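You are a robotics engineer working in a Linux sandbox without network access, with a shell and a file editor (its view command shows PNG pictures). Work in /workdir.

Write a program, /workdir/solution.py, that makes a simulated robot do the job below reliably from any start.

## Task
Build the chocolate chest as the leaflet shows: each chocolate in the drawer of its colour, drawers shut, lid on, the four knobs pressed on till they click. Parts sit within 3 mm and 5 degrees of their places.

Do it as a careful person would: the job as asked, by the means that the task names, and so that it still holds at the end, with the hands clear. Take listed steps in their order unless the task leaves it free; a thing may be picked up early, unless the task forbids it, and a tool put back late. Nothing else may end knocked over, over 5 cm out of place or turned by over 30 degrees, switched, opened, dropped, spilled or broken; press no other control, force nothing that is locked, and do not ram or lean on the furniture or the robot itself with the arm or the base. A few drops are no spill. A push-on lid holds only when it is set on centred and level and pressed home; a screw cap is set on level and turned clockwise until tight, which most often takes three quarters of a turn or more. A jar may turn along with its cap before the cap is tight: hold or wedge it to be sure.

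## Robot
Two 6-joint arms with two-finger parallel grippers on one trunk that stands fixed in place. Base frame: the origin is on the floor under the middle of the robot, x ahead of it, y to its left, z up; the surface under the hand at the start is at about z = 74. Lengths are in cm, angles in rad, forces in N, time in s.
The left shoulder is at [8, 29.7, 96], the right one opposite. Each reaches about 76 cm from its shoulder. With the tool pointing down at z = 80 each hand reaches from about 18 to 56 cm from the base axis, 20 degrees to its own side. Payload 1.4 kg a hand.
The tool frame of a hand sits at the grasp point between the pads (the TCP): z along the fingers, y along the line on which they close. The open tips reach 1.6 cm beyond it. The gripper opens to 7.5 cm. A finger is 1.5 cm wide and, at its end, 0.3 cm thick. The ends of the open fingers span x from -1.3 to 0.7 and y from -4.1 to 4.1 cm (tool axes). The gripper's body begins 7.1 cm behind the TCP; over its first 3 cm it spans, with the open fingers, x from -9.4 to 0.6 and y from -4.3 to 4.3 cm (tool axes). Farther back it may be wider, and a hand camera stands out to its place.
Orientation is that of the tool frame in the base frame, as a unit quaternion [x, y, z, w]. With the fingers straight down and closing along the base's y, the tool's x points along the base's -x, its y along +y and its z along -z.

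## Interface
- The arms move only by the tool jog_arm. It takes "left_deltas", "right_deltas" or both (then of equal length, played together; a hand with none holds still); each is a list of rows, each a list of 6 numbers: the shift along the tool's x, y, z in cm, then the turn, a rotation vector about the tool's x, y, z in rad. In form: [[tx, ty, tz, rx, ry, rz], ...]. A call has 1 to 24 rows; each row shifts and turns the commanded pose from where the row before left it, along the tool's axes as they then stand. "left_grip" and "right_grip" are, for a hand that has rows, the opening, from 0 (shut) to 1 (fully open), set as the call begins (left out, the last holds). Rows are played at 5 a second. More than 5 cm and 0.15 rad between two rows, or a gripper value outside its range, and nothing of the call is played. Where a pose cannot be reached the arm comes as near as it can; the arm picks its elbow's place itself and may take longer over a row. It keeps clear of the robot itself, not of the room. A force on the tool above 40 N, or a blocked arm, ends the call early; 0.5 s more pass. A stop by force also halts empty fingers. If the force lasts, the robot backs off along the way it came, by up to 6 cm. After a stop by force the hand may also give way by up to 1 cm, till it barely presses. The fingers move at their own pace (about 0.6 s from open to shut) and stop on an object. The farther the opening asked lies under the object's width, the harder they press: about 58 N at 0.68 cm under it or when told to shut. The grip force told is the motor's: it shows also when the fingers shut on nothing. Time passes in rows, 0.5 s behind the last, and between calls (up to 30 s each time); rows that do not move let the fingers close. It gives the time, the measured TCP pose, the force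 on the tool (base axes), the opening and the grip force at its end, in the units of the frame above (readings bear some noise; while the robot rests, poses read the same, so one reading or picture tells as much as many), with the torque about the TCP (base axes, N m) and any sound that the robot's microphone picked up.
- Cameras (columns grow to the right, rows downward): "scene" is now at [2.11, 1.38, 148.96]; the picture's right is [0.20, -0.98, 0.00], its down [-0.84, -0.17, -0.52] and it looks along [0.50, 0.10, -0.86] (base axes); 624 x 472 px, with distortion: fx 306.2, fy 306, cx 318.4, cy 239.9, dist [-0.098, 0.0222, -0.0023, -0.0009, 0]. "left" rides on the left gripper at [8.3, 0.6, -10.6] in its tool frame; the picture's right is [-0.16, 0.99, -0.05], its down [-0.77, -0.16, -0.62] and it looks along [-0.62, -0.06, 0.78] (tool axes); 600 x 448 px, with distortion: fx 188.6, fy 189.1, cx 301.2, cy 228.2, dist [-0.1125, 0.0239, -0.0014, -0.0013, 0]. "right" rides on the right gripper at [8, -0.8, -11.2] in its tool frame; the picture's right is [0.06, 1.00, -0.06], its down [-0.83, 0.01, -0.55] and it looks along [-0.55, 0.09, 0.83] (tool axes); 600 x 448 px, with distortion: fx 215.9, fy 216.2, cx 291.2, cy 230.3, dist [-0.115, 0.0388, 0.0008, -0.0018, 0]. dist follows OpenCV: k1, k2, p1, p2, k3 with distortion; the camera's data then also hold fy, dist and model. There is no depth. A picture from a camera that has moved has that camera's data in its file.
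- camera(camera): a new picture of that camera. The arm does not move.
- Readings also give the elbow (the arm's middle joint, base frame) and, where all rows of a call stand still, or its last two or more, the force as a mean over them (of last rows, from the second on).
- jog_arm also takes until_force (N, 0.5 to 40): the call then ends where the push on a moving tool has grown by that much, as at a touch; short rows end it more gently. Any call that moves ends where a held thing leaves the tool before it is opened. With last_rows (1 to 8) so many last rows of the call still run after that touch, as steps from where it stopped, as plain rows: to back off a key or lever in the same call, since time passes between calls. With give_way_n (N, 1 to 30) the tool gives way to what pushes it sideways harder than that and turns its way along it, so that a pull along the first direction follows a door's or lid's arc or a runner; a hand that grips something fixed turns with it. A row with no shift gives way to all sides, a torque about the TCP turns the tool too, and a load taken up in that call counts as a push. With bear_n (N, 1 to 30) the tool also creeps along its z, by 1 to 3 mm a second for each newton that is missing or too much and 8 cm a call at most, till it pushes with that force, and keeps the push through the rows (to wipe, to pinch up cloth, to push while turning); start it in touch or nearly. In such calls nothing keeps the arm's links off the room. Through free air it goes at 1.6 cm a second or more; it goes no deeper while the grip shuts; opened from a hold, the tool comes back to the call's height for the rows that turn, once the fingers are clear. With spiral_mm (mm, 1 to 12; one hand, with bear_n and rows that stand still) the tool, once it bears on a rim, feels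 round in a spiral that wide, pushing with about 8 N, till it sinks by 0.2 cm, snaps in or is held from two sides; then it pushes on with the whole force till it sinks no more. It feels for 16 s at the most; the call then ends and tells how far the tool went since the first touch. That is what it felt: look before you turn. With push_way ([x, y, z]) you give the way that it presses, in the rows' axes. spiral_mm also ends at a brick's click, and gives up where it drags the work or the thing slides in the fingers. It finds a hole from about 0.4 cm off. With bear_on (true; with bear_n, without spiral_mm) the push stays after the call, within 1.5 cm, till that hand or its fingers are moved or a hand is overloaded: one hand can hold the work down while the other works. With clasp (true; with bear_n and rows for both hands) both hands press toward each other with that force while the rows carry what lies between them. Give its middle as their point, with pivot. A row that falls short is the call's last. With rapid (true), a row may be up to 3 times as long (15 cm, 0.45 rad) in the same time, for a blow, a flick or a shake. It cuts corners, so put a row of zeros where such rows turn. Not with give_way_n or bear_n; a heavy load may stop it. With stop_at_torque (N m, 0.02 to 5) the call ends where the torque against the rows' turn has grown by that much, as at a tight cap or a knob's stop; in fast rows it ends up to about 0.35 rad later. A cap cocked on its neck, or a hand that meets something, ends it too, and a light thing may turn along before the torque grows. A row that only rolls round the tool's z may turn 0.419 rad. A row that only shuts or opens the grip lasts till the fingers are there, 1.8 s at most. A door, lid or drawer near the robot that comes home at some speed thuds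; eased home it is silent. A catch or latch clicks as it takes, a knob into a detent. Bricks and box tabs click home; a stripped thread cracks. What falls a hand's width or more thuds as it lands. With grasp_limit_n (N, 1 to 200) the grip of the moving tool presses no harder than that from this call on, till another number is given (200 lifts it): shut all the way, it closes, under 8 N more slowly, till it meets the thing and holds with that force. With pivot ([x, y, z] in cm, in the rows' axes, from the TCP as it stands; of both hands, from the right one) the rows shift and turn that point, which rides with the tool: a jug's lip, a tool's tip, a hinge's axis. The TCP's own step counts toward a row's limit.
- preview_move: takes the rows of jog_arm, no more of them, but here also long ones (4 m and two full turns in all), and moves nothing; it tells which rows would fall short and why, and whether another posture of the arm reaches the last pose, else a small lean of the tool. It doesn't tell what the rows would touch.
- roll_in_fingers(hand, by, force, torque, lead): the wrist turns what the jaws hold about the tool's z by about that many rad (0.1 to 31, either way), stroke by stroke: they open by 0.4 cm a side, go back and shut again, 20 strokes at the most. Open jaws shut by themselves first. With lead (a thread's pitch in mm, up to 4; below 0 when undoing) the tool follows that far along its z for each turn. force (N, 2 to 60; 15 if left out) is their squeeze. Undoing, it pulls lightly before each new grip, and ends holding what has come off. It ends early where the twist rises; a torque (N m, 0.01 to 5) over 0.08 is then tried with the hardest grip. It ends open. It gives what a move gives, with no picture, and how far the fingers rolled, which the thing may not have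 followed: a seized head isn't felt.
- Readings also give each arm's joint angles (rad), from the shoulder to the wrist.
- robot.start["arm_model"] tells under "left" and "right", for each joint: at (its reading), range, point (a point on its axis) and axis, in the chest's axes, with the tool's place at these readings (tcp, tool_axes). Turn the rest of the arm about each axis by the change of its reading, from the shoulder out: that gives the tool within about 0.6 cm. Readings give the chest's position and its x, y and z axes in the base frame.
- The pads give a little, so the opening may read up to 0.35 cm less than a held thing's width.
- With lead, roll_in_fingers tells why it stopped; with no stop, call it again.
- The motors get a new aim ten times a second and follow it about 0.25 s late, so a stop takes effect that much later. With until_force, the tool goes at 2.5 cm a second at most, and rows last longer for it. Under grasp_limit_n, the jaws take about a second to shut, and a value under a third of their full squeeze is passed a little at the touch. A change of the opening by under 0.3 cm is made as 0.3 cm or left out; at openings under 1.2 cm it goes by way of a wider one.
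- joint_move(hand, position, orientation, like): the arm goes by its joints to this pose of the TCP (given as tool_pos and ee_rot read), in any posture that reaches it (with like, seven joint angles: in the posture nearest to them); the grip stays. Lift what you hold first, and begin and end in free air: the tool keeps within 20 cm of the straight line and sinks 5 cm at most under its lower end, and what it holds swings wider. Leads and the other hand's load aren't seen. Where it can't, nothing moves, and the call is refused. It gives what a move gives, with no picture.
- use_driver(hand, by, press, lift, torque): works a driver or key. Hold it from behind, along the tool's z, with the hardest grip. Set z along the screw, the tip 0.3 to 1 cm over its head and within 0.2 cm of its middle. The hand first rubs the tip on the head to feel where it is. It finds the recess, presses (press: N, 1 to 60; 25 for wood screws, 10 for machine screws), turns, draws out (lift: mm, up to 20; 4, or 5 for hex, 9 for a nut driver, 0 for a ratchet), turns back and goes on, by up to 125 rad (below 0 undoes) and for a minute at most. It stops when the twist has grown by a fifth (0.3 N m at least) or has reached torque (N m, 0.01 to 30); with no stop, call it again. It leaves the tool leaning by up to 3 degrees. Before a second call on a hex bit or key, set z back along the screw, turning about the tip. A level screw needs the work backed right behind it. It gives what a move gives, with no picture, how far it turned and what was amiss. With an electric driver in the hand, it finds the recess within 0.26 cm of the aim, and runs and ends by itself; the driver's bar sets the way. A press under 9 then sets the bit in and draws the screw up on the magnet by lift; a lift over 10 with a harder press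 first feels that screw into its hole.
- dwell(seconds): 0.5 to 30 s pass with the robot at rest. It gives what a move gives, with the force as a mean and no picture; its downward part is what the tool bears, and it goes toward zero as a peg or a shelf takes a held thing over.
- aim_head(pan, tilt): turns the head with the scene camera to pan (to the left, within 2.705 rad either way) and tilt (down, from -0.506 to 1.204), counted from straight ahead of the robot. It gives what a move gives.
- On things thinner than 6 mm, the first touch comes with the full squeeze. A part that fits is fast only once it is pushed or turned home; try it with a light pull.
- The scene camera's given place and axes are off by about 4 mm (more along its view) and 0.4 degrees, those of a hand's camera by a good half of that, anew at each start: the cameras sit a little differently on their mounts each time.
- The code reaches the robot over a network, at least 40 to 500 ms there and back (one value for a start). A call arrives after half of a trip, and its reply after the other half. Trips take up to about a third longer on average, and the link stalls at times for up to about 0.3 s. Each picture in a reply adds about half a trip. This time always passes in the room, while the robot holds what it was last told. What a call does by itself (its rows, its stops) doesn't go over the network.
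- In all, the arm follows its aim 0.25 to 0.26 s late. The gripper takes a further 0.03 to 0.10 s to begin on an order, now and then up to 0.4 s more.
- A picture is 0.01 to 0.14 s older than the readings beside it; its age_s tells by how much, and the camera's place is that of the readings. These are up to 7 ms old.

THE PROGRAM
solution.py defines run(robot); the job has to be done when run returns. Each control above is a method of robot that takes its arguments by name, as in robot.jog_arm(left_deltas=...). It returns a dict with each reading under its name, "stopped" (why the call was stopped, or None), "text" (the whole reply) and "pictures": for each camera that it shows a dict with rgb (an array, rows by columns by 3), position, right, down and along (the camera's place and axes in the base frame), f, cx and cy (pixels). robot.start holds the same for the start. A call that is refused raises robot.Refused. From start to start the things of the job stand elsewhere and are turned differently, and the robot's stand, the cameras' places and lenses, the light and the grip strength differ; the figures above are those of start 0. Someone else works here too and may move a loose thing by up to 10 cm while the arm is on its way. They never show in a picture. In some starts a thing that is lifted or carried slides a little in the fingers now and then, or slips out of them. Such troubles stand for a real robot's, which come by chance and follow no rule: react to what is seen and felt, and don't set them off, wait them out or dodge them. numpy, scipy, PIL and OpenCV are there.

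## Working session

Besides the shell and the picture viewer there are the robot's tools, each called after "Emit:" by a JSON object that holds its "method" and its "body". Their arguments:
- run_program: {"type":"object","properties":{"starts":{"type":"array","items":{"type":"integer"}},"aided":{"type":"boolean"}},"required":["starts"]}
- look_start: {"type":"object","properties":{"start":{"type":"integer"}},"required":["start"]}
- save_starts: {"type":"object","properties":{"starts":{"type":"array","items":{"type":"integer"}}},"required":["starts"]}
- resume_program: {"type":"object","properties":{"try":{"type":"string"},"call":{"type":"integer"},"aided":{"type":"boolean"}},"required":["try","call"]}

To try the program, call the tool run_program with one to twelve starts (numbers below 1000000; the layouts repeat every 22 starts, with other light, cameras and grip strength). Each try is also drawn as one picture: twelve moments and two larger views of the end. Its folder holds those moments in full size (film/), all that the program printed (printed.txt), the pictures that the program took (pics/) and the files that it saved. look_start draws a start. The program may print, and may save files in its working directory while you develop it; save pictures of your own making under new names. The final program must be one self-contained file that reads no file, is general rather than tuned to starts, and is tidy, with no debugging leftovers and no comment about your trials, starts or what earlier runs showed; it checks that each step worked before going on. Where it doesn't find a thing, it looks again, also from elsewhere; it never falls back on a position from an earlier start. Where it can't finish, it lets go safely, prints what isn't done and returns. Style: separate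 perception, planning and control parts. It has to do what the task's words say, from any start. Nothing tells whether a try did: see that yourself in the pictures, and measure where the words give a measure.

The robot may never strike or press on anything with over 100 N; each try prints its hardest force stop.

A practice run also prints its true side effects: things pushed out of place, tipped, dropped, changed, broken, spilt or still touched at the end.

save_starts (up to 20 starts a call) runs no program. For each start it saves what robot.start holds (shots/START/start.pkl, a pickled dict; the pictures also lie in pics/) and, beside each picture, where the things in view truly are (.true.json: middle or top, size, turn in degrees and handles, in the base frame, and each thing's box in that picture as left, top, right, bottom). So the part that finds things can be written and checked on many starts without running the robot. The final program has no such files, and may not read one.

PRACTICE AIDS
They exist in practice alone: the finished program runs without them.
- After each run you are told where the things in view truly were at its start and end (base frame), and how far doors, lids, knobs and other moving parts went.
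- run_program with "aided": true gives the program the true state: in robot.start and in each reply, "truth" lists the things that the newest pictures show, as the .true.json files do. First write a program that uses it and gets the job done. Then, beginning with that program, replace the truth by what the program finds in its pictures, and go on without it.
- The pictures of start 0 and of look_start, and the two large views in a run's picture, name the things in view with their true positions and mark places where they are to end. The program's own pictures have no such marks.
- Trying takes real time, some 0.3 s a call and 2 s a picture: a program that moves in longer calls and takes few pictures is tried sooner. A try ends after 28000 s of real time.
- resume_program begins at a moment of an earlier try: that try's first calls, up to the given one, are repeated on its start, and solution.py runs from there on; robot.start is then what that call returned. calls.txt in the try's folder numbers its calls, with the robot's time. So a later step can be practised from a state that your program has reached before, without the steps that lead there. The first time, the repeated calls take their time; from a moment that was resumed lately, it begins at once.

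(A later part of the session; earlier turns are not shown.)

View /tmp/ov.png

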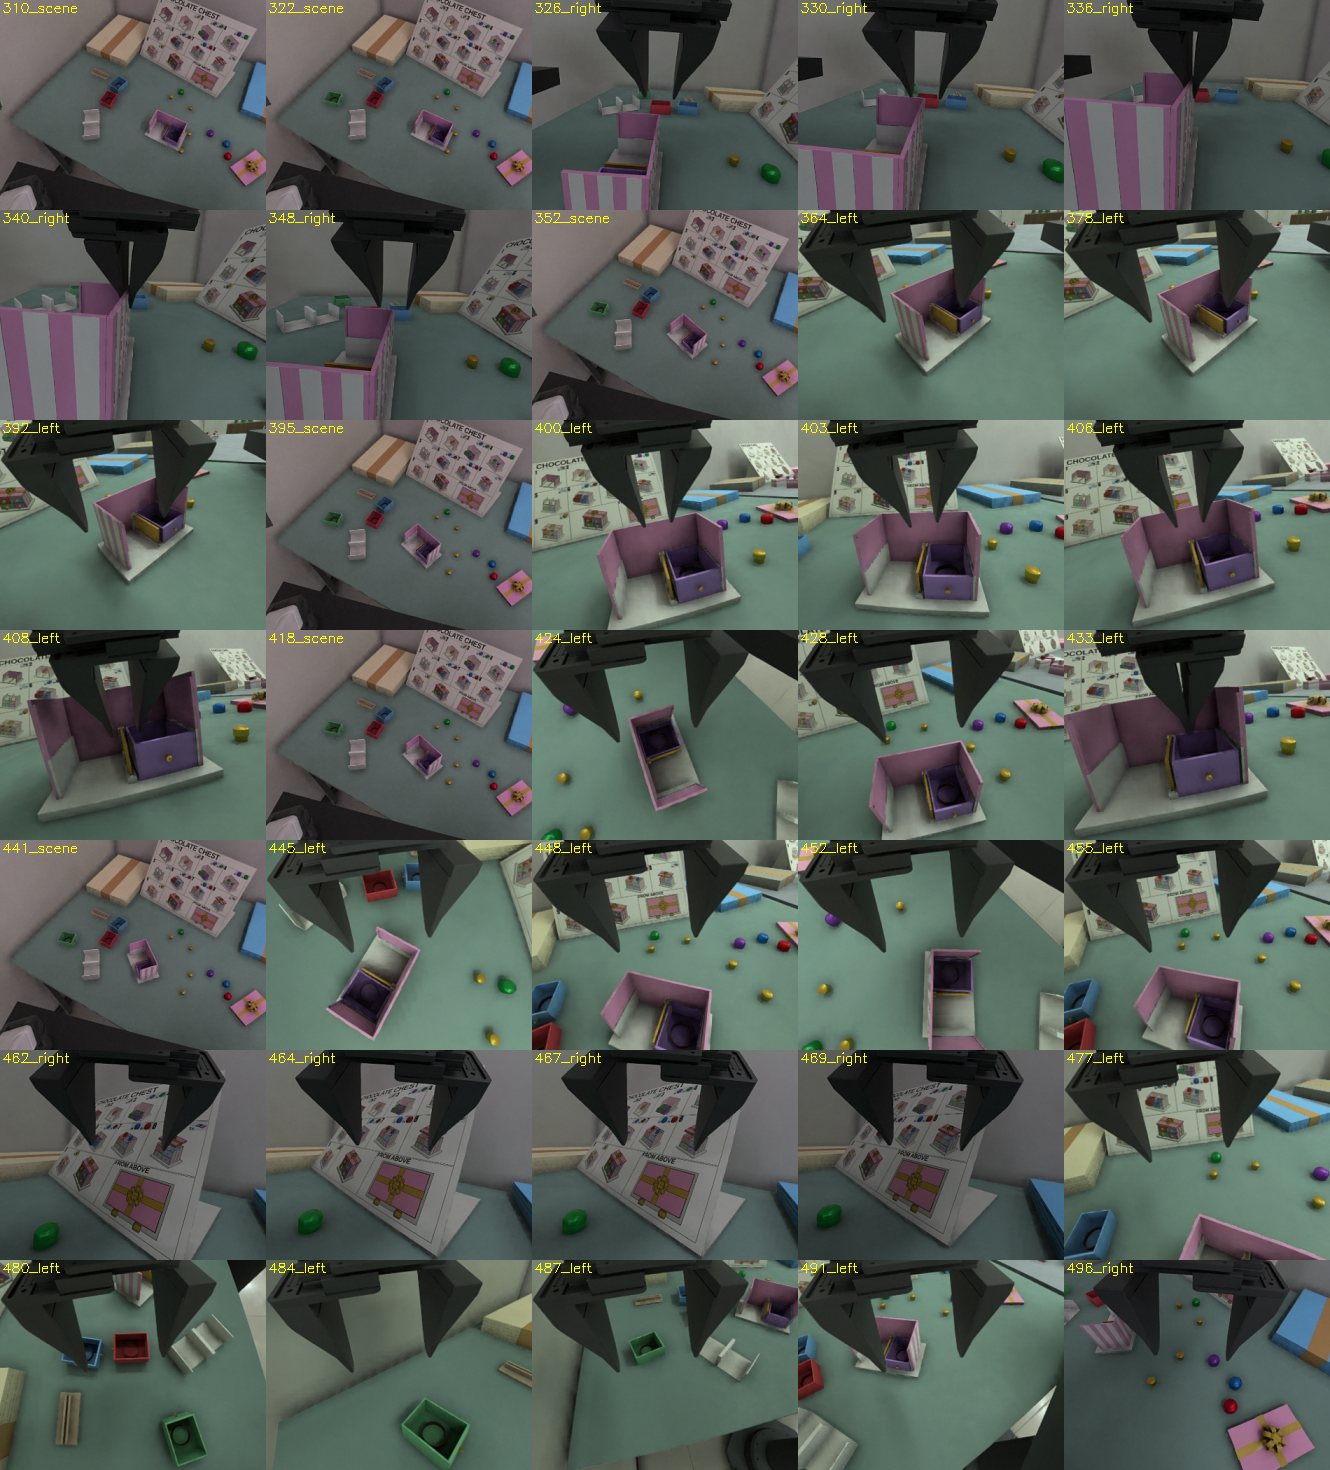

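```bash
cd /workdir && python3 - <<'E'
import cv2,numpy as np
d='runs/108_start521/pics/'
def c(n,x,y,w=110,h=110,z=4):
    im=cv2.imread(d+n+'.png')[::-1,::-1]
    im=cv2.resize(im[y:y+h,x:x+w],None,fx=z,fy=z,interpolation=cv2.INTER_CUBIC)
    im=np.clip(im*1.5,0,255).astype('u1')
    cv2.putText(im,n,(2,12),0,0.45,(0,255,255));return im
M=np.vstack([np.hstack([c('211_left',265,195),c('260_left',260,235),c('364_left',265,195)]),np.hstack([c('392_left',265,195),c('403_left',240,255),c('406_left',245,255)])])
cv2.imwrite('/tmp/ov.png',M)
E
cat src/i_ways.py
```

```text
# =============================================================================
# Planning 3: the way of each part into its seat
# =============================================================================

def stage(y, z, tilt, tolerance, free=False, x=0.0, roll=0.0):
    """A pose short of the seat; `free` if nothing touches there.

    The far edge is `tilt` degrees down, and the right edge `roll` degrees.
    """
    return SimpleNamespace(offset=pose((x, y, z), rot_x(-rad(tilt)) @ rot_y(rad(roll))), free=free,
                           tolerance=np.array(tolerance))


def way_in(points, stages, hands, spare, retreat=None, doubt=(0.04, 0, 0), tries=(0, 1, -1, 2, -2),
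           push=None):
    """`points` on the part are steered through `stages`; `tries` are off by multiples of `doubt`."""
    return SimpleNamespace(points=np.array(points, float), stages=stages, hands=hands, spare=spare,
                           retreat=retreat, side_steps=np.outer(tries, doubt), push=push)


def last_push(point, opening, lookout):
    """The fingertips push the part home at `point`; then the hand looks at it from `lookout`."""
    return SimpleNamespace(point=np.array(point), opening=opening, lookout=lookout)


def foot(x, y):
    return [(-x, y, 0), (x, y, 0), (-x, -y, 0), (x, -y, 0)]


def drawer_way(sticking_out, lookout_height):
    lookout = pose((0, -3.5, lookout_height), tool_axes(QUARTER, rad(15)))
    return way_in(foot(2.6, 3.3), [
        stage(-8.3, 1.0, 0, 1.0),
        stage(-7.3, 0.5, 0, [(0.045, 0.2, 0.15)] * 2 + [(0.08, 0.2, 0.2)] * 2, free=True),
        stage(-5.8, 0.45, 0, (0.15, 0.4, 0.3)),
        stage(-4.5, 0.3, 0, (0.2, 0.45, 0.3)),
        stage(-sticking_out, 0.05, 0, (0.2, 0.4, 0.3))], ("left",), 1.2,
        tries=(0, 1, -1, 3, -3, 6, -6), push=last_push(PEG[:3, 3], 2.8, lookout))


WAYS_IN = {
    "divider": way_in([(0, 3.2, 0), (0, 3.2, 3.4), (0, -3.2, 0)], [
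        stage(-6.0, 5.5, 5, 1.0),
        stage(-0.3, 4.1, 5, [(0.03, 0.13, 0.15), (0.07, 0.2, 0.3), (0.1, 0.3, 0.3)], free=True),
        stage(-0.3, 2.9, 5, (0.15, 0.3, 0.4)),
        stage(0.2, 1.5, 1.5, (0.12, 0.35, 0.4)),
        stage(0.35, 0.05, 1.2, (0.15, 0.7, 0.28))], ("left",), 1.2,
        push=last_push((0, -3.22, 1.6), 0.0, pose((-6, -4.5, 9), tool_axes(rad(62), rad(22))))),
    "lower drawer": drawer_way(2.6, 11.2),
    "upper drawer": drawer_way(1.95, 9.5),
    "shelf": way_in(foot(6.0, 3.2), [
        stage(-1.0, 7.0, 6, 1.0),
        stage(-0.35, 5.55, 6, [(0.04, 0.15, 0.15)] * 2 + [(0.06, 0.2, 0.2)] * 2, free=True),
        stage(-0.35, 4.4, 6, (0.15, 0.3, 0.3)),
        stage(0.15, 4.35, 4, (0.15, 0.3, 0.3)),
        stage(0.15, 3.2, 0, (0.2, 0.35, 0.45)),
        stage(0.0, -0.2, 0, (0.2, 0.3, 0.5))], ("left",), 1.5),
    "lid": way_in(foot(6.6, 3.8), [
        stage(0.35, 3.5, 7, 1.0, x=0.35, roll=4),
        stage(0.35, 2.15, 7, 0.13, x=0.35, roll=4, free=True),
        stage(0.35, 1.25, 7, 0.3, x=0.35, roll=4),
        stage(-0.2, 1.22, 7, 0.35, x=-0.2, roll=4),
        stage(-0.17, -0.25, 0, (0.45, 0.45, 0.55), x=-0.17)], HANDS, 2.0, Z, (0, 0, 0.1)),
    "chocolate": way_in([(0, 0, 0)], [
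        stage(-0.07, 4.2, 0, 1.0),
        stage(-0.07, 3.4, 0, (0.12, 0.2, 0.4), free=True),
        stage(-0.07, 1.2, 0, (0.07, 0.1, 0.2), free=True),
        stage(-0.07, 0.45, 0, (0.15, 0.25, 0.35)),
        stage(0, 0.2, 0, (0.2, 0.5, 0.42))], HANDS, 0.45, Z, (0.04, 0.08, 0)),
    "knob": way_in([(0, 0, 0), (0, 0, 1.8)], [
        stage(1.8, 2.2, 0, 1.0),
        stage(0.05, 0.85, 0, [(0.04, 0.15, 0.05), (0.08, 0.2, 0.09)], free=True),
        stage(0.12, -0.15, 0, (0.2, 0.45, 0.32))], ("left",), 1.5, None, (0.02, 0.06, 0)),
}


def seatings(kind):
    """The ways (turn, cost) in which a part may be held while it goes into its seat."""
    if kind == "chocolate":
        return [(pose(Z * 1.3 * rad(lean), rot_z(rad(yaw)) @ rot_x(side * rad(lean))), cost)
                for lean, cost in ((0, 0.0), (6, 0.3), (11, 0.7)) for side in (1, -1)[:1 + bool(lean)]
                for yaw in (-10, -5, 0, 5, 10, 170, 175, 180, 185, 190)]
    if kind == "knob":
        return [(pose(R=rot_z(QUARTER)), 0.0)]
    return [(np.eye(4), 0.0)] + [(HALF_TURN, 0.0)] * (kind != "drawer")


def plan_seating(belief, part, seat, way):
    """A function that gives the cost and the turn of the best seating for a hand and a grasp."""
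    known = {}
    rooms = {hand: Room(belief, hand, {part: None}, False) for hand in way.hands}
    first, last = (seat @ belief.scaled(way.stages[k].offset) for k in (0, -1))

    def cost_of(hand, grasp, turn):
        before = posture(belief, hand, first @ turn @ tool_in_part(grasp, belief.scale))
        if before is None:
            return None
        cost = grasp_cost(rooms[hand], grasp, last @ turn, 0.15, way.spare, way.retreat)
        return None if cost is None else cost + 2 * posture_cost(before)

    def best(hand, grasp):
        if (hand not in way.hands or grasp.style in ("wall", "ends", "edges")
                or part.kind == "chocolate" and grasp.pitch not in (0, 10)):
            return None, None
        even = pose(R=rot_z(-grasp.heading * part.is_round))
        key = hand, *(even @ tool_in_part(grasp, 1)).round(3).ravel()
        if key not in known:
            choices = [(cost + toll + 0.8 * (1 + ((turn @ even)[:3, :3] @ grasp.axes)[0, 1]), turn)
                       for turn, toll in seatings(part.kind)
                       if (cost := cost_of(hand, grasp, turn @ even)) is not None]
            known[key] = min(choices, key=lambda choice: choice[0], default=(None, np.eye(4)))
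        return known[key][0], known[key][1] @ even

    return best


def release_lift(belief, part):
    """How much higher a deeply held chocolate is let go, so that the fingertips stay off its cup."""
    tips = apply(inv(part.local), (0, PAD_MIDDLE, FINGER_TIP))[2] / belief.scale
    return Z * np.clip(CUP_DEPTH - tips, 0, 0.45) * (part.kind == "chocolate")


def plan_backing(belief, carcass, drawer):
    """The right hand's pose on the chest, and its opening, with both fingertips behind a peg."""
    x, _, z = apply(drawer.local, PEG[:3, 3] * belief.scale)
    room, choices = Room(belief, "right"), []
    for (slant, opening), lean in itertools.product(((15, 4.5), (25, 3.6), (35, 2.8), (45, 2.2)),
                                                    (-25, -15)):
        tips = pose((x, BACK_WALL * belief.scale, z), rot_y(rad(slant)) @ tool_axes(QUARTER, rad(lean)))
        tool = tips @ pose((-0.6, 0, -FINGER_TIP))
        q = posture(belief, "right", belief.pose(carcass) @ shifted(tool, 1.2 * Y))
        if q is not None:
            crowding = 0.5 - room.clearance(q, opening, limit=0.5)
            choices.append((posture_cost(q) + 0.04 * (slant + lean) + 6 * crowding, tool, opening))
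    return min(choices, key=lambda choice: choice[0], default=(0, None, None))[1:]
```

View /tmp/ov.png

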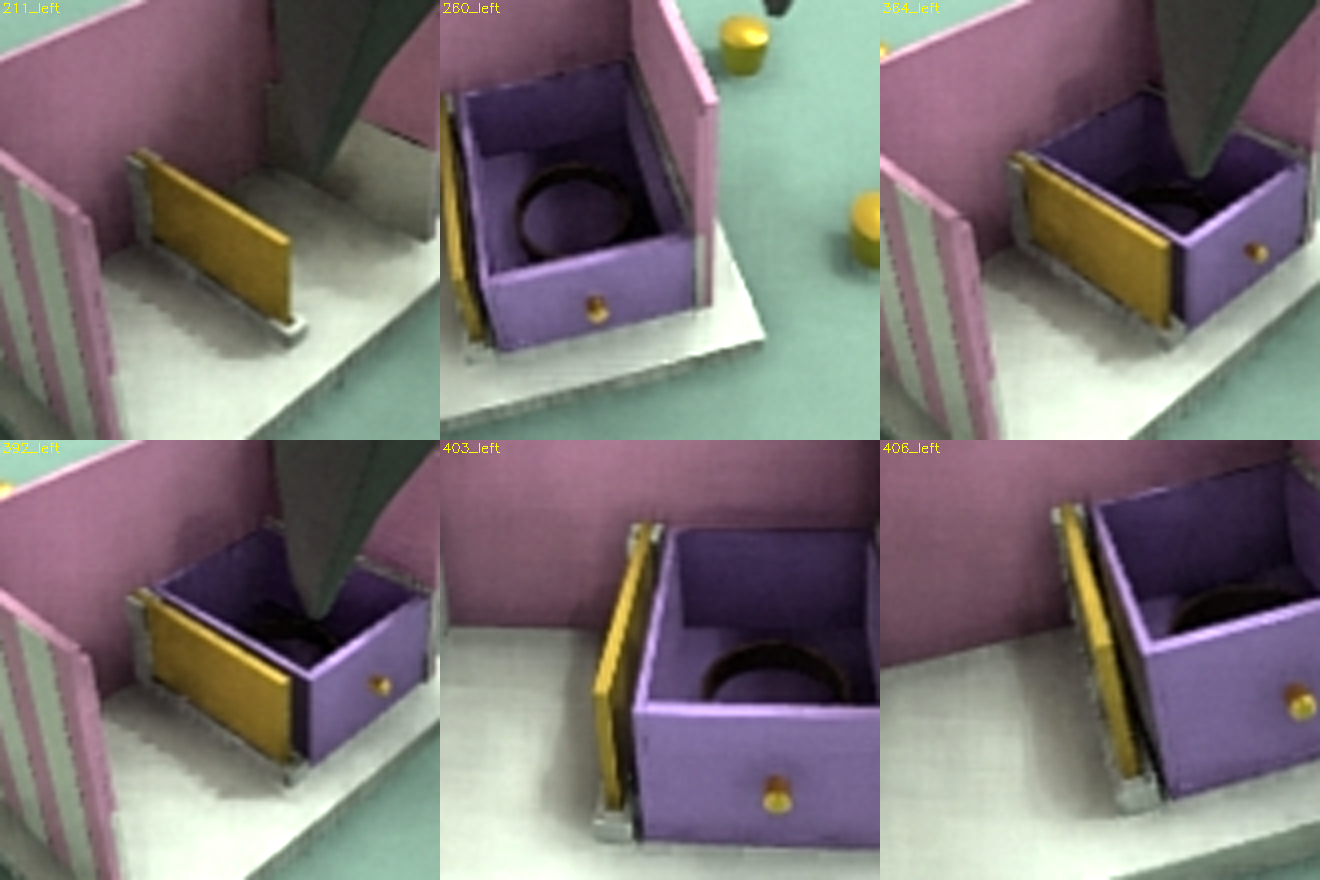

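```bash
cd /workdir && cat src/e_belief.py src/f_tracker.py
```

```text
# =============================================================================
# Perception 2: one Kalman filter over the parts' poses and the robot's own errors
# =============================================================================

ON_TABLE = np.array([1, 1, 0, 0, 0, 0.2])
ANY_WAY = np.array([1, 1, 1, 0.2, 0.2, 0.2])
ON_RUNNERS = np.array([0.3, 1, 0.1, 0.03, 0.02, 0.08])
ON_PADS = np.array([1, 0.05, 1, 0.01, 0.25, 0.01])
HEAD_DOUBT = np.array([0.35, 0.35, 0.5, 0.006, 0.006, 0.006])
JOINT_PLAY = 0.0034
JOINT_DRIFT = np.array([1.5, 1.2, 1.2, 2.0, 2.0, 2.5]) / 1000


class Part:
    """A thing on the table (parent None), in a hand (parent is its name) or on another part.

    `tumbled`: it may lie on any face. `fast`: it has clicked on. `haunt`: a seat (parent, pose)
    in which to look for it first if it is lost. `glimpses`: how it seemed to lie in the last views.
    """

    def __init__(self, kind, flavour=None):
        self.kind, self.flavour = kind, flavour
        self.name = f"{flavour} {kind}" if flavour else kind
        self.shape = shape_of(kind, flavour)
        self.colour = COLOUR[flavour or MAIN_COLOUR.get(kind, "gold")]
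        self.is_round = kind in ("chocolate", "knob")
        self.parent, self.local = None, np.eye(4)
        self.located, self.facing = False, 0.0
        self.tumbled, self.fast, self.haunt, self.glimpses = False, False, None, []

    def lineage(self):
        """The part, the part that it sits in, and so on."""
        return [self, *(self.parent.lineage() if isinstance(self.parent, Part) else ())]

    def root(self):
        return self.lineage()[-1]


def nudged(T, d):
    """T shifted and turned about its own origin, along the axes that it is given in."""
    return pose(T[:3, 3] + d[:3], rot_exp(d[3:]) @ T[:3, :3])


class Belief:
    def __init__(self, start):
        self.mean, self.cov, self.slots = np.zeros(0), np.zeros((0, 0)), {}
        self.parts, self.walls, self.arms, self.mounts = [], [], {}, {}
        self.clutter = np.zeros((0, 2))
        self.declare("scale", [0.05], [0.98])
        self.declare("table", [0.8], [TABLE_HEIGHT])
        self.declare("scene", HEAD_DOUBT)
        for hand in HANDS:
            self.declare((hand, "offset"), [0.015] * 3 + [0.05] * 3)
            self.declare((hand, "play"), [0.001] * 6, [-JOINT_PLAY] + [-0.0007] * 5)
            self.declare((hand, "sag"), [0.0015] * 3 + [0.003] * 3)
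            self.declare((hand, "drift"), JOINT_DRIFT)
            self.declare((hand, "base"), [1.2] * 3 + [0.006, 0.012, 0], [0, 0, 0, 0, -0.01, 0])
            self.declare((hand, "mount"), [0.18, 0.18, 0.28] + [0.004] * 3)
        self.read(start)
        for hand in HANDS:
            told = forward(hand, self.arms[hand].q)
            self.mounts[hand] = inv(told) @ camera_pose(start["pictures"][hand])
            T, J = self.frame(hand)
            self.update((adjoint(pose(-T[:3, 3])) @ J)[:3], np.eye(3) / 0.7 ** 2,
                        (told[:3, 3] - T[:3, 3]) / 0.7 ** 2)

    def declare(self, name, sigma, mean=None):
        size, extra = len(self.mean), len(sigma)
        self.slots[name] = slice(size, size + extra)
        self.mean = np.append(self.mean, np.zeros(extra) if mean is None else mean)
        self.cov = np.pad(self.cov, (0, extra))
        self.loosen(name, sigma)

    def __getitem__(self, name):
        return self.mean[self.slots[name]]

    @property
    def scale(self):
        return self["scale"][0]

    @property
    def table(self):
        return self["table"][0]

    def scaled(self, T):
        return pose(T[:3, 3] * self.scale, T[:3, :3])

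    def loosen(self, name, sigma, keep=1.0):
        slot = self.slots[name]
        self.cov[slot] *= keep
        self.cov[:, slot] *= keep
        self.cov[slot, slot] += np.diag(np.square(sigma))

    def update(self, J, information, pull):
        """Take in a measurement of J @ change, given as information matrix and vector."""
        cross = self.cov @ J.T
        gain = cross @ np.linalg.inv(np.eye(len(J)) + information @ J @ cross)
        self.mean += gain @ pull
        self.cov -= gain @ information @ cross.T
        self.cov = (self.cov + self.cov.T) / 2
        for part in self.parts:
            part.local = nudged(part.local, self[part])
            self[part][:] = 0

    # The robot

    def read(self, reply):
        for hand in HANDS:
            q = read_joints(hand, reply)
            last = self.arms.get(hand, SimpleNamespace(q=q, play=np.zeros(6)))
            self.arms[hand] = SimpleNamespace(
                q=q, gap=reply[hand + "_finger_gap"], squeeze=reply[hand + "_grasp_force"],
                play=np.clip(last.play + (q - last.q) / JOINT_PLAY, -1, 1))
            travel = abs(q - last.q).max()
            keep = math.exp(-travel / 0.2 - 0.08 * (travel > 0.002))
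            self[hand, "drift"][:] *= keep
            self.loosen((hand, "drift"), JOINT_DRIFT * math.sqrt(1 - keep ** 2), keep)

    @staticmethod
    def joint_terms(hand, q, play):
        load = gravity_torques(hand, q)
        sag = np.concatenate([load[:3] - [0, 7, 6], np.tanh(load[3:] / 0.1)])
        return {"offset": 1, "drift": 1, "play": play, "sag": sag}

    def joint_error(self, hand, q, play=0):
        return sum(self[hand, name] * k for name, k in self.joint_terms(hand, q, play).items())

    def base_error(self, hand):
        return nudged(pose(ARM_BASE[hand]), self[hand, "base"]) @ pose(-ARM_BASE[hand])

    def tool_at(self, hand, q):
        """Where the tool truly is when the motors stand at q, leaving out the small errors."""
        return self.base_error(hand) @ forward(hand, q + self[hand, "offset"])

    def motors_for(self, hand, T, margin=0.0):
        """The reverse of tool_at; None if the pose is out of reach."""
        q = inverse(hand, inv(self.base_error(hand)) @ T, -0.2)
        if q is None:
            return None
        q = q - self[hand, "offset"]
        return q if joint_room(q) > margin else None

    def columns(self, name, block):
        J = np.zeros((len(block), len(self.mean)))
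        J[:, self.slots[name]] = block
        return J

    def frame(self, thing):
        """The pose of the table, a hand or a part, and how it moves with the state."""
        if thing is None:
            return pose(Z * self.table), self.columns("table", np.eye(6)[:, 2:3])
        if isinstance(thing, Part):
            carrier, J = self.frame(thing.parent)
            T = carrier @ thing.local
            return T, J + self.columns(thing, adjoint(pose(T[:3, 3], carrier[:3, :3])))
        arm = self.arms[thing]
        terms = self.joint_terms(thing, arm.q, arm.play)
        T, points, axes = chain(thing, arm.q + sum(self[thing, n] * k for n, k in terms.items()))
        screws = np.vstack([np.cross(points, axes).T, axes.T])
        J = sum(self.columns((thing, name), screws * k) for name, k in terms.items())
        return (self.base_error(thing) @ T,
                J + self.columns((thing, "base"), adjoint(pose(ARM_BASE[thing]))))

    def pose(self, thing):
        return self.frame(thing)[0]

    def camera(self, name, told=None):
        if name == "scene":
            T = told @ twist(self["scene"])
            return T, self.columns("scene", adjoint(T))
        tool, J = self.frame(name)
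        T = tool @ self.mounts[name] @ twist(self[name, "mount"])
        return T, J + self.columns((name, "mount"), adjoint(T))

    def robot_bodies(self, hand, q=None, gap=None):
        """Gripper, camera and links as (shape, pose, scale), as they are or at motor angles q."""
        arm = self.arms[hand]
        tool = self.pose(hand) if q is None else self.tool_at(hand, q)
        links = link_poses(hand, (arm.q if q is None else q) + self[hand, "offset"])
        return [(gripper_shape(round(max(arm.gap if gap is None else gap, 0) * 50) / 50), tool, 1),
                (CAMERA_SHAPE, tool @ self.mounts[hand], 1)] + [
                    (shape, self.base_error(hand) @ T, 1) for shape, T in links]

    # The parts

    def add_part(self, kind, flavour=None):
        part = Part(kind, flavour)
        self.parts.append(part)
        self.declare(part, np.zeros(6))
        return part

    def located(self):
        return [part for part in self.parts if part.located and part.root().located]

    def family(self, part, without=()):
        """The part and all that it carries."""
        return [part] + [kin for child in self.parts
                         if child.parent is part and child.located and child not in without
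                         for kin in self.family(child, without)]

    def pieces(self, part, without=()):
        """The shapes of a part's family, and their poses on that part at scale 1."""
        poses = {kin: inv(self.pose(part)) @ self.pose(kin) for kin in self.family(part, without)}
        return [(kin.shape, pose(T[:3, 3] / self.scale, T[:3, :3])) for kin, T in poses.items()]

    def put(self, part, parent, local, sigma):
        part.parent, part.local, part.located = parent, local, True
        self.loosen(part, sigma, keep=0)

    def lose(self, part):
        """From now on the part's pose only tells where it was last."""
        self.attach(part, None)
        part.located, part.tumbled, part.fast, part.glimpses = False, True, False, []

    def attach(self, part, parent):
        """Let the part ride on another parent from now on, without moving it."""
        (T, J), (carrier, carrier_J) = self.frame(part), self.frame(parent)
        change = np.eye(len(self.mean))
        change[self.slots[part]] = adjoint(inv(pose(T[:3, 3], carrier[:3, :3]))) @ (J - carrier_J)
        self.cov = change @ self.cov @ change.T
        part.parent, part.local = parent, inv(carrier) @ T


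# =============================================================================
# Perception 3: fitting the models to a picture
# =============================================================================

TELLING = np.array([0.3, 0.5, 1, 1, 1, 1, 1, 1, 0.4, 0.6, 0], np.float32)
FACING_SURE = 1.0
HALF_TURN = pose(R=rot_z(math.pi))


class View:
    """One picture, taken while the robot stood as the belief has it."""

    def __init__(self, belief, name, lens, shot):
        self.belief, self.name, self.lens = belief, name, lens
        self.told, self.image = camera_pose(shot), lens.develop(shot["rgb"])
        self.hsv = to_hsv(cv2.GaussianBlur(self.image, (0, 0), 0.7))
        self.cache, self.fits, self.focus = {}, {}, ()

    def camera(self):
        return self.belief.camera(self.name, self.told)

    def colour_map(self, colour, level=0):
        """Likeness to a colour, halved in size `level` times."""
        if (colour, level) not in self.cache:
            self.cache[colour, level] = (cv2.pyrDown(self.colour_map(colour, level - 1)) if level
                                         else likeness(self.hsv, colour))
        return self.cache[colour, level]

    def bodies(self):
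        """All that may show, as {thing: (shape, pose in the camera's frame, scale)}."""
        belief, back = self.belief, inv(self.camera()[0])
        placed = {part: (part.shape, back @ belief.pose(part), belief.scale)
                  for part in belief.located()}
        placed["board", 0] = MOUNTING_BOARD[0], back, 1
        for hand in HANDS:
            for i, (shape, T, _) in enumerate(belief.robot_bodies(hand)):
                if i == 0 or hand != self.name:
                    placed[(hand, i) if i else hand] = (shape, back @ T, 1)
        return placed

    def stage(self, placed):
        return Stage(self.lens, placed, inv(self.camera()[0]) @ pose(Z * (self.belief.table + MAT)))

    def confirms(self, part):
        return part in self.fits and self.fits[part].good

    def denies(self, part):
        return part in self.fits and not self.fits[part].good and self.fits[part].shown > 0.35

    def tells_of(self, part):
        return self.confirms(part) or self.denies(part)


def may_hide(body, other_body):
    (a, near), (b, far) = ((apply(T, s.middle * k), s.radius * k) for s, T, k in (body, other_body))
    cones = sum(math.asin(r / norm(c)) if r < norm(c) else math.pi for c, r in ((a, near), (b, far)))
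    return math.acos(np.clip(unit(a) @ unit(b), -1, 1)) < cones + 0.1


class Fit:
    """Fits one body to a view. `spread` is the covariance of its twist and growth."""

    def __init__(self, view, body, others, spread, search=True):
        self.view, self.body, self.spread = view, body, spread
        self.others = [b for b in others if may_hide(body, b)]
        self.mat = inv(view.camera()[0]) @ pose(Z * (view.belief.table + MAT))
        self.change = np.zeros(7)
        self.good, self.support, self.fill, self.shown, self.surface = False, 0.0, 0.0, 0.0, None
        if not self.trace():
            return
        doubt = self.doubt() * search
        if doubt > 2.0:
            self.lock_on(doubt)
            if not self.trace():
                return
        if doubt > 1.0:
            self.snap(5)
            self.snap(4)
            if not self.trace():
                return
        self.snap(3)
        self.snap(2)
        self.judge()

    def placed(self):
        shape, T, scale = self.body
        return shape, screw(self.change[:6]) @ T, scale * (1 + self.change[6])

    def trace(self):
        shape, T, _ = self.placed()
        lens = self.view.lens
        self.zoom = lens.f / max(norm(apply(T, shape.middle)), 8.0)
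        self.stage = Stage(lens, [self.placed()] + self.others, self.mat)
        self.spacing = np.clip(self.zoom * shape.radius / 20, 1.2, 5.0)
        self.outline = self.stage.outline(0, self.spacing)
        self.traced_at = self.change.copy()
        self.motion = pixel_jacobian(lens, self.outline.points, T[:3, 3])
        self.across = np.einsum("ni,nik->nk", self.outline.normals, self.motion)
        return len(self.across) >= 8

    def doubt(self):
        return math.sqrt(np.mean(np.sum(self.across @ self.spread * self.across, axis=1)))

    def lock_on(self, doubt):
        """A random search, from blurred to sharp, for the pose that puts the colours right."""
        pick = slice(None, None, len(self.across) // 90 + 1)
        o, rng = self.outline, np.random.default_rng(0)
        top = int(np.clip(math.log2(min(doubt, self.zoom * self.body[0].radius / 2)), 1, 4))
        spread, prior = self.spread * 2, np.linalg.pinv(self.spread, hermitian=True)
        for level in np.round(np.linspace(top, 0, 6)).astype(int):
            values, vectors = np.linalg.eigh(spread)
            trials = self.change + rng.normal(size=(300, 7)) * np.sqrt(abs(values)) @ vectors.T
            pixels = (o.pixels[pick] + np.einsum("nik,mk->mni", self.motion[pick], trials))
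            pixels, score = pixels / 2 ** level, 0
            for colour in np.unique([o.before[pick], o.after[pick]]):
                sign = (o.after[pick] == colour) * 1.0 - (o.before[pick] == colour)
                if TELLING[colour] and sign.any():
                    step, at = (o.normals[pick] * sign[:, None])[sign != 0] * 1.2, pixels[:, sign != 0]
                    chart = self.view.colour_map(colour, level)
                    score = score + TELLING[colour] * (sample(chart, at + step)
                                                       - 0.8 * sample(chart, at - step)).sum(axis=1)
            score = score / pixels.shape[1] - 0.002 * np.sum(trials @ prior * trials, axis=1)
            best = trials[np.argsort(-score)[:24]]
            self.change, spread = best[:10].mean(axis=0), np.cov(best.T) + 0.08 * spread

    def snap(self, reach):
        """Pull the outline onto the nearest fitting edges."""
        moved = SimpleNamespace(**vars(self.outline))
        moved.pixels = moved.pixels + self.motion @ (self.change - self.traced_at)
        offsets, quality = match_edges(self.view.image, moved, reach)
        self.edge = moved
        J, aim = self.across, offsets + self.across @ self.change
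        weight = min(1.0, 1.5 / math.sqrt(len(J))) / (0.4 ** 2 + (0.02 * self.zoom) ** 2)
        for width in (reach * 0.7, reach * 0.5, reach * 0.4, reach * 0.4):
            w = weight * quality / (1 + ((aim - J @ self.change) / width) ** 2) ** 2
            self.information, self.pull = J.T * w @ J, J.T * w @ aim
            self.change = self.spread @ np.linalg.solve(
                np.eye(7) + self.information @ self.spread, self.pull)
        self.misses = np.where(quality > 0.25, aim - J @ self.change, np.inf)
        zoom = np.maximum(self.view.lens.f / self.outline.points[:, 2] - 5, self.zoom)
        self.matched = abs(self.misses) < 0.8 + 0.02 * zoom

    def judge(self):
        """Share of the edges found, share of the surface in the right colour, share unhidden."""
        stage, count = self.stage, len(self.body[0].solids)
        low = np.maximum(stage.low[:count].min(axis=0), -200)
        high = np.minimum(stage.high[:count].max(axis=0), np.add(stage.lens.size, 200))
        pixels = low + (high - low) * (np.mgrid[:18, :18].reshape(2, -1).T + 0.5) / 18
        shown = stage.cast(pixels)[1]
        own = (stage.body[shown] == 0) & lookup(stage.lens.valid, pixels)
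        alone = Stage(stage.lens, stage.placed[:1], self.mat).cast(pixels)[1] >= 0
        colours = stage.colours[shown[own]]
        fit = likeness(lookup(self.view.hsv, pixels[own]), colours)
        self.fill = (fit * TELLING[colours]).sum() / max(TELLING[colours].sum(), 1e-6)
        self.fill = min(1.0, self.fill + 0.15 * self.body[0].is_round.all())
        self.shown, self.surface = own.sum() / max(alone.sum(), 1), pixels[own]
        _, cell, crowd = np.unique(self.outline.pixels // self.spacing @ (1, 1j),
                                   return_inverse=True, return_counts=True)
        sure = np.where(self.outline.polarity == 0, 1.0, 0.3) * self.outline.points[:, 2] / crowd[cell]
        self.support = (self.matched * sure).sum() / sure.sum()
        self.good = (self.support > 0.45 and self.fill > 0.5 and self.support + self.fill > 1.2
                     and not (self.body[0].is_round.all() and (self.spill() > 0.3 or self.is_twin())))

    def is_twin(self):
        """Whether the fit has settled on another known thing of the same look."""
        shape, T, scale = self.placed()
        sight = unit(apply(T, shape.middle * scale))
        return any(norm(np.cross(sight, apply(U, s.middle * k))) < 0.6 for s, U, k in self.others
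                   if np.array_equal(s.colours, shape.colours))

    def spill(self):
        """Share of the outline beyond which the body's colour goes on, where bare table should be."""
        edge, table = self.edge, COLOUR["table"]
        outward = (edge.after == table) * 1.0 - (edge.before == table)
        beyond = edge.pixels + edge.normals * outward[:, None] * (3 + 0.4 * self.zoom)
        same = likeness(lookup(self.view.hsv, beyond), self.body[0].colours[0]) > 0.5
        return np.mean(same & (outward != 0))

    def mottle(self):
        """Share of the flat outer faces that is much darker or lighter than the rest of its face."""
        stage, (shape, T, scale) = self.stage, self.placed()
        depth, shown, normals = stage.cast(self.surface)
        points = stage.lens.rays(self.surface) * depth[:, None] - apply(T, shape.middle * scale)
        height = np.sum(points * normals, axis=1)
        faces = np.unique(np.c_[stage.colours[shown], normals, height].round(2), axis=0,
                          return_inverse=True)[1].ravel()
        light = np.log(lookup(self.view.hsv, self.surface)[:, 2] + 10)
        usual = np.array([np.median(light[faces == face]) for face in range(faces.max() + 1)])
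        odd = ramp(abs(light - usual[faces]), 0.1, 0.3)
        return np.mean(odd * (height > 0) * ~shape.is_round[shown])

    @cached_property
    def merit(self):
        """From 0 to 2. Round things look much alike from all sides, so there the bar is higher."""
        if not self.good:
            return 0.0
        if not self.body[0].is_round.all():
            return self.support + self.fill - self.mottle()
        misses = (self.misses - np.median(self.misses[self.matched])) / (0.25 + 0.025 * self.zoom)
        return np.mean(1 / (1 + misses ** 2)) + self.fill

    def surprise(self, spread):
        """How badly the fit goes with a tighter spread (a chi-square)."""
        free = self.change
        bound = spread @ np.linalg.solve(np.eye(7) + self.information @ spread, self.pull)
        return (bound @ (self.pull - self.information @ bound)
                + (free - bound) @ (2 * self.pull - self.information @ (free + bound)))


def relative(view, thing):
    """How a thing's twist in the camera's frame, and its growth, depend on the state."""
    belief, (camera, camera_J) = view.belief, view.camera()
    growth = belief.columns("scale", [[isinstance(thing, Part) / belief.scale]])
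    return np.vstack([adjoint(inv(camera)) @ (belief.frame(thing)[1] - camera_J), growth])


def freedom(part):
    if part.parent in HANDS:
        return ON_PADS + np.array([0, 0.1, 0, 0.1, 0, 0.1]) * (part.kind == "lid")
    if part.parent is None or part.kind == "chocolate":
        return ON_TABLE
    return ON_RUNNERS if part.kind == "drawer" else ANY_WAY


def check_facing(view, drawer):
    """Weigh which end of a drawer shows the gold peg, and turn the model round if need be."""
    placed = view.bodies()
    _, T, scale = placed[drawer]
    lens, stage = view.lens, view.stage(list(placed.values()))
    for sign, end in ((1, T), (-1, T @ HALF_TURN)):
        peg = apply(end, (PEG[:3, 3] - Y * 0.3) * scale)
        face = apply(end, (PEG[:3, 3] + [(x, -0.02, z) for x in (-1.5, 1.5) for z in (-0.5, 0, 0.5)])
                     * scale)
        points = np.vstack([peg, face])
        size = 0.4 * lens.f / peg[2]
        if (-unit(peg) @ -end[:3, 1] < 0.25 or size < 2.2 or not lens.sees(points).all()
                or (stage.cast(lens.project(points))[0] < points[:, 2] - 0.8).any()):
            continue
        spots = lens.project(peg) + np.mgrid[-5:6, -5:6].T * size / 5
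        plain = np.median(sample(view.image, lens.project(face)[None])[0], axis=0)
        basis = np.c_[plain, unit(np.array([1.0, 0.8, 0.35])) * norm(plain)]
        gold = np.linalg.lstsq(basis, sample(view.image, spots).reshape(-1, 3).T, rcond=None)[0][1]
        gold = gold.reshape(11, 11) / (0.45 if drawer.flavour == "red" else 0.18)
        if gold[::10, ::10].max() < 1:
            drawer.facing += sign * np.clip(2 * gold[2:9, 2:9].max() - 2, -1, 1) * min(size / 3, 2)
    if drawer.facing < 0:
        drawer.local = drawer.local @ HALF_TURN
    drawer.facing = min(abs(drawer.facing), 2.5)


def is_believable(view, part, fit):
    """A drawer keeps to its bay. Colours fade in the chest's shadows, so there the edges may do."""
    if part.kind == "drawer" and view.confirms(part.parent):
        local = inv(view.belief.pose(part.parent)) @ view.camera()[0] @ fit.placed()[1]
        if abs(local[0, 3] - part.local[0, 3]) > 0.3:
            return False
    shady = part.kind in ("carcass", "drawer") and part.root().kind == "carcass"
    return fit.good or shady and fit.support > 0.68 and fit.fill > 0.3 and fit.shown > 0.2


def track_part(view, part, slack):
    """Fit a part that may have shifted by about `slack`, and update the belief.

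    What it carries is fitted along with it, as far as that is not in focus itself.
    """
    belief, J, placed = view.belief, relative(view, part), view.bodies()
    movers = {part} if view.confirms(part.root()) else {part, part.root()}
    spread = J @ belief.cov @ J.T
    loose = np.hstack([J[:, belief.slots[m]] * freedom(m) * slack for m in movers])
    body = joined(belief.pieces(part, view.focus)), *placed[part][1:]
    others = [placed[thing] for thing in placed if thing not in belief.family(part, view.focus)]
    fit = Fit(view, body, others, spread * 1.5 + loose @ loose.T, slack > 0)
    fit.good = is_believable(view, part, fit)
    if fit.good:
        if fit.surprise(spread) > 16:
            for mover in movers:
                belief.loosen(mover, freedom(mover) * max(slack, 0.2))
        belief.update(J, fit.information, fit.pull)
        if part.kind == "drawer" and part.root() is part:
            check_facing(view, part)
    view.fits[part] = fit
    return fit.good


def track_fingers(view):
    """The hand's own fingers tell how its camera sits on the bracket."""
    belief, J, placed = view.belief, relative(view, view.name), view.bodies()
    fit = Fit(view, placed.pop(view.name), list(placed.values()), J @ belief.cov @ J.T)
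    if fit.good:
        belief.update(J, fit.information * 0.3, fit.pull * 0.3)


def track(view, focus=(), most=7):
    """Update the belief by the parts in focus and the other parts that show best."""
    belief, placed = view.belief, view.bodies()
    view.focus, sizes = focus, {}
    for part in belief.located():
        shape, T, scale = placed[part]
        points = apply(T, shape.skin[::len(shape.skin) // 40 + 1] * scale)
        share = view.lens.sees(points).mean()
        edge_on = part.kind == "divider" and part.parent == view.name and abs(part.local[1, 0]) > 0.7
        if shape.traced.any() and not edge_on and share > (0.1 if part in focus else 0.5):
            sizes[part] = share * shape.radius / norm(points.mean(axis=0))
    for rank, part in enumerate(sorted(sizes, key=lambda p: (p.root() is not p, -sizes[p]))):
        if part in focus:
            if not track_part(view, part, 0.08) and view.fits[part].shown > 0.2:
                track_part(view, part, 0.7)
        elif rank < most and part.root() is part:
            track_part(view, part, 0.04)
```

```bash
cd /workdir && cat dev/x3.py dev/x18.py tools/sub.py tools/lg.sh; wc -l dev/hooks.py dev/aid.py; cat dev/hooks.py
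```

```text
def experiment(job,name):
    if name is None:
        job.persist(job.prepare);log(job.belief.scale,job.belief.table);checkpoint(job,'-1')
    try:
        for n,step in list(enumerate(job.steps))[int(name)+1 if name else 0:]:
            job.persist(job.fit,step);checkpoint(job,str(n))
        job.persist(job.check_front);[true_seat(job,s) for s in job.steps];print('DONE')
    except Trouble as t:print(t)
    job.clear_hands()
TRIES=5
def experiment(job,name):
    try:
        for n,step in list(enumerate(job.steps))[int(name)+1:][:1]:
            job.persist(job.fit,step);checkpoint(job,str(n))
    except Trouble as t:print(t)
TRIES=5
def sub(f,a,b,n=1):
    import glob
    f=glob.glob('/workdir/src/%s*'%f)[0] if '/' not in f else f
    s=open(f).read();assert a in s,(f,a[:80]);open(f,'w').write(s.replace(a,b) if n==0 else s.replace(a,b,n))
def between(f,a,b,new):
    import glob
    f=glob.glob('/workdir/src/%s*'%f)[0] if '/' not in f else f
    s=open(f).read();i=s.index(a);j=s.index(b,i+1) if b else len(s);open(f,'w').write(s[:i]+new+s[j:])
#!/bin/bash
# lg.sh RUN from to [g]
if [ -d /workdir/runs/$1 ]; then f=/workdir/runs/$1/log.txt; else f=$(ls -d /workdir/runs/$1* | head -1)/log.txt; fi
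awk -v a=$2 -v b=$3 '{n=substr($1,2)+0} n>=a&&n<=b' $f | if [ "$4" = g ]; then cat; elif [ "$4" = s ]; then grep -v ' glide \| look '; else grep -v ' glide '; fi | sed -E 's/ [0-9]+s\]/]/; s/-0\.( |\])/0\1/g; s/([0-9])\.( |\])/\1\2/g; s/  */ /g; s/\[ /[/g; s/ \]/]/g; s/chocolate/choc/g' | cut -c1-200
  125 dev/hooks.py
   37 dev/aid.py
  162 total

import pickle,os,time,sys,traceback
class Spy:
    def __init__(s,robot):s.r=robot;s.start=robot.start;s.Refused=robot.Refused;s.n=0;s.clock=robot.start.get('clock',0);s.truth=None
    def __getattr__(s,k):
        if k.startswith('__'):raise AttributeError(k)
        def f(**kw):
            s.n+=1
            try:r=getattr(s.r,k)(**kw)
            except s.Refused as e:s.n-=1;log('REFUSED',k,e);raise
            s.clock=r.get('clock',s.clock);s.truth=r.get('truth',s.truth) if k=='camera' else s.truth
            if k!='camera':s.last=r
            if k=='camera':s.sum=int(np.asarray(r['pictures'][kw['camera']]['rgb']).sum(dtype='i8'))
            if r.get('stopped'):log('STOP',r['stopped'][:150])
            extra=[l for l in r['text'].split('\n') if l and not l.startswith(('clock','left','right','chest','head'))]
            if extra and k!='camera' and not r.get('stopped') and not (len(extra)==1 and 'stops so far' in extra[0]):log('TEXT',' | '.join(extra)[:260])
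            return r
        return f
SPY=None
def log(*a):
    with open('log.txt','a') as f:print('[%d %.0fs]'%(SPY.n,SPY.clock),*[round(float(x),2) if isinstance(x,(float,np.floating)) else x for x in a],file=f)
def mm(T):return (untwist(T)*([10]*3+[57.3]*3)).round(1)
_track=track
def track(view,focus=(),**kw):
    B=view.belief;C0=view.camera()[0];before={p:p.local.copy() for p in focus}
    _track(view,focus,**kw)
    if view.name!='scene':
        log('look',view.name[0],mm(inv(C0)@view.camera()[0]),sum(f.good for f in view.fits.values()),*['| %s %s'%(p.name,'%d %.2f %.2f %.2f %s'%(f.good,f.support,f.fill,f.shown,mm(inv(before[p])@p.local)) if (f:=view.fits.get(p)) else 'unseen') for p in dict.fromkeys(focus)])
    dump(view,focus)
def dump(view,focus):
    B=view.belief;os.makedirs('ov',exist_ok=True)
    placed=view.bodies()
    pickle.dump((view.name,view.lens.gain,view.told,inv(view.camera()[0])@pose(Z*(B.table+MAT)),B.arms[view.name].gap if view.name!='scene' else 0,
        [((k.kind,k.flavour) if isinstance(k,Part) else k,T,s,view.confirms(k),k in view.fits,k in focus) for k,(sh,T,s) in placed.items() if isinstance(k,Part) or k==view.name],SPY.sum,view.camera()[0],SPY.truth),open('ov/%03d.pkl'%SPY.n,'wb'))
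def wrap_method(cls,name,pre=None,post=None):
    f=getattr(cls,name)
    def g(s,*a,**k):
        if pre:pre(s,*a,**k)
        r=f(s,*a,**k)
        if post:post(s,r,*a,**k)
        return r
    g.__name__=name;setattr(cls,name,g)
wrap_method(Worker,'approach',lambda s,a,p,g:log('PICK',p.name,a.hand,g.style,g.point,g.pitch,round(57.3*norm(rot_log(g.lean))),'at',where(s.belief,p)))
wrap_method(Worker,'take_hold',lambda s,a,p,g:log('gap',a.gap,'of',g.width*s.belief.scale,SPY.last[a.hand+'_grasp_force']))
wrap_method(Worker,'set_down',lambda s,a,p,T:log('SETDOWN',p.name,T[:2,3].round(),round(math.degrees(yaw_of(T))),T[2,:3].round(1)))
wrap_method(Observer,'survey',None,lambda s,r:log('SURVEY missing',[p.name for p in s.belief.parts if not p.located],'wall',s.belief.walls[0],'off',offs(s.belief)))
wrap_method(Observer,'look_at',lambda s,p,*a,**k:log('LOOKAT',p.round()))
def where(B,p):
    T=B.pose(p);return '%s %d up %s'%((T[:3,3]-Z*B.table).round(1),math.degrees(yaw_of(T)),T[2,:3].round(1))
def offs(B):
    L=parse_truth(SPY.truth or []);out=[]
    for p in B.located():
        m=apply(B.pose(p),p.shape.middle*B.scale);c=[(norm(m-t['centre']),T) for k,T,t in L if k==p.name]
        if c:
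            d,T=min(c,key=lambda x:x[0]);a=0 if p.is_round else abs(math.degrees(wrap(yaw_of(T)-yaw_of(B.pose(p)),math.pi*(1+(p.kind=='carcass')))))
            if d>1.5 or a>12:out.append('%s %.1f %d'%(p.name,d,a))
    return out
_mo=make_out
def make_out(view,part,table,spot=None):
    t=time.process_time();r=_mo(view,part,table,spot);seen={}
    for g in sorted(part.glimpses[0] if part.glimpses else [],key=lambda g:-g.score):seen.setdefault('askew' if g.askew else '%d%d%d'%tuple(g.pose[2,:3].round()),round(float(g.score),2))
    m=apply(view.belief.pose(part),part.shape.middle);tr=sorted([(round(float(norm(m-t['centre'])),1),t['yaw'],t['tilt']) for k,T,t in parse_truth(SPY.truth or []) if k==part.name])[:1]
    log('FIND',part.name,r,*([view.fits[part].merit,where(view.belief,part)] if r else []),*['%s:%s'%x for x in seen.items()],'%.0fs'%(time.process_time()-t),'true',*tr)
    dump(view,[part])
    return r
def true_seat(job,step):
    L=parse_truth(SPY.truth or []);B=job.belief;C=[T for k,T,t in L if k=='carcass']
    if not C:return
    want=B.scaled(step.seat) if step.parent is job.carcass else B.scaled([s.seat for s in job.steps if s.part is step.parent][0])@B.scaled(step.seat)
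    want=apply(want,step.part.shape.middle*B.scale)
    c=[((apply(inv(C[0]),t['centre'])-want)*10,t['tilt']) for k,T,t in L if k==step.part.name]
    if c:e,t=min(c,key=lambda x:norm(x[0]));log('TRUE',step.part.name,e.round(1),t)
def _steer(s,r,arm,p,par,local,pts,step):
    pl=s.place_on(par,local);R=s.belief.pose(par)[:3,:3];k=s.belief.scale
    e=(apply(s.belief.pose(p),pts*k)-apply(pl,pts*k))@R*10
    log('STEER',p.name,step.offset[1:3,3],r,e[0].round(1),e[-1].round(1),'F',np.round(SPY.last[arm.hand+'_ft_force']))
wrap_method(Fitter,'steer',None,_steer)
wrap_method(Fitter,'insert',None,lambda s,r,st:log('INSERTED',st.part.name,mm(inv(s.belief.scaled(st.seat))@st.part.local)))
wrap_method(Fitter,'push_home',None,lambda s,r,st:log('SHUT',st.part.name,mm(inv(s.belief.scaled(st.seat))@st.part.local)))
wrap_method(Builder,'fit',None,lambda s,r,st:true_seat(s,st))
wrap_method(Arm,'relax',lambda s:log('RELAX',s.hand,((s.aim-s.q)*1000).round()))
def _glide(s,r,poses,*a,**k):
    q=s.motors(poses[-1])
    log('  glide',s.hand[0],r,'left',mm(inv(poses[-1])@s.tool),'aim-q',((s.aim-s.q)*1000).round().astype(int),'way',getattr(s,'way',np.zeros(6)).astype(int),'dq',None if q is None else ((q-s.q)*1000).round().astype(int),'q2 %.2f'%s.q[2])
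wrap_method(Arm,'glide',None,_glide)
wrap_method(Arm,'nudge',None,lambda s,r,T,c:_glide(s,'nudge',[T]))
_print=print
def print(*a,**k):
    if 'file' not in k:
        log('PRINT',*a)
        if sys.exception() and not isinstance(sys.exception(),Trouble):log('EXC',traceback.format_exc())
    _print(*a,**k)
def checkpoint(job,name):
    job.arms['left'].send([job.arms['left'].aim]);job.link.robot=None
    class P(pickle.Pickler):
        def persistent_id(s,o):
            return o.__name__ if isinstance(o,type) and globals().get(o.__name__) is o and (o is Step or o.__module__==Part.__module__) else None
    f='/workdir/ck/%.1f_%.2f.pkl'%(SPY.clock,SPY.last['left_tool_pos'][0]);P(open(f,'wb')).dump((job,name,SPY.n))
    job.link.robot=SPY
    log('CHECKPOINT',name)
def refresh(job):
    for p in job.belief.parts:p.shape=shape_of(p.kind,p.flavour);[p.__dict__.setdefault(k,v) for k,v in vars(Part(p.kind,p.flavour)).items()]
    d=[s.part.flavour for s in job.steps if s.part.kind=='drawer'];job.steps=job.leaflet_steps([d[1],d[0],d[3],d[2]])
def restore(robot):
    import glob
    class U(pickle.Unpickler):
        def persistent_load(s,n):return globals()[n]
    key=lambda f:(lambda c,x:abs(c-robot.start['clock'])+5*abs(x-robot.start['left_tool_pos'][0]))(*map(float,os.path.basename(f)[:-4].split('_')))
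    f=globals().get('FORCE_CK') or min(sorted(glob.glob('/workdir/ck/*.pkl'),key=os.path.getmtime)[::-1],key=key);job,name,SPY.n=U(open(f,'rb')).load();log('RESTORED',f,name,key(f))
    job.link.robot=SPY;refresh(job)
    return job,name
def run(robot):
    global SPY
    SPY=Spy(robot);t0=time.process_time()
    job,name=restore(robot) if robot.start.get('clock',0)>1 else (Builder(SPY),None)
    try:experiment(job,name)
    except Exception:
        log(traceback.format_exc());_print(traceback.format_exc()[-700:])
    _print('cpu %.0f calls %d'%(time.process_time()-t0,SPY.n))
_clasp=clasp
def clasp(rest,forces):
    r=_clasp(rest,forces);log('CLASP',norm(list(forces.values())[0]),r,next(iter(rest)).link.clicks,*[mm(inv(forward(a.hand,q))@forward(a.hand,a.q)) for a,q in rest.items()],*[np.round(SPY.last[h+'_ft_force']) for h in HANDS]);return r
_rl=read_leaflet
def read_leaflet(v):
    r=_rl(v);log('LEAFLET',[(''.join(c[0] for c in o),round(s,2)) for o,s in Counter(r).most_common(2)]);return r
```

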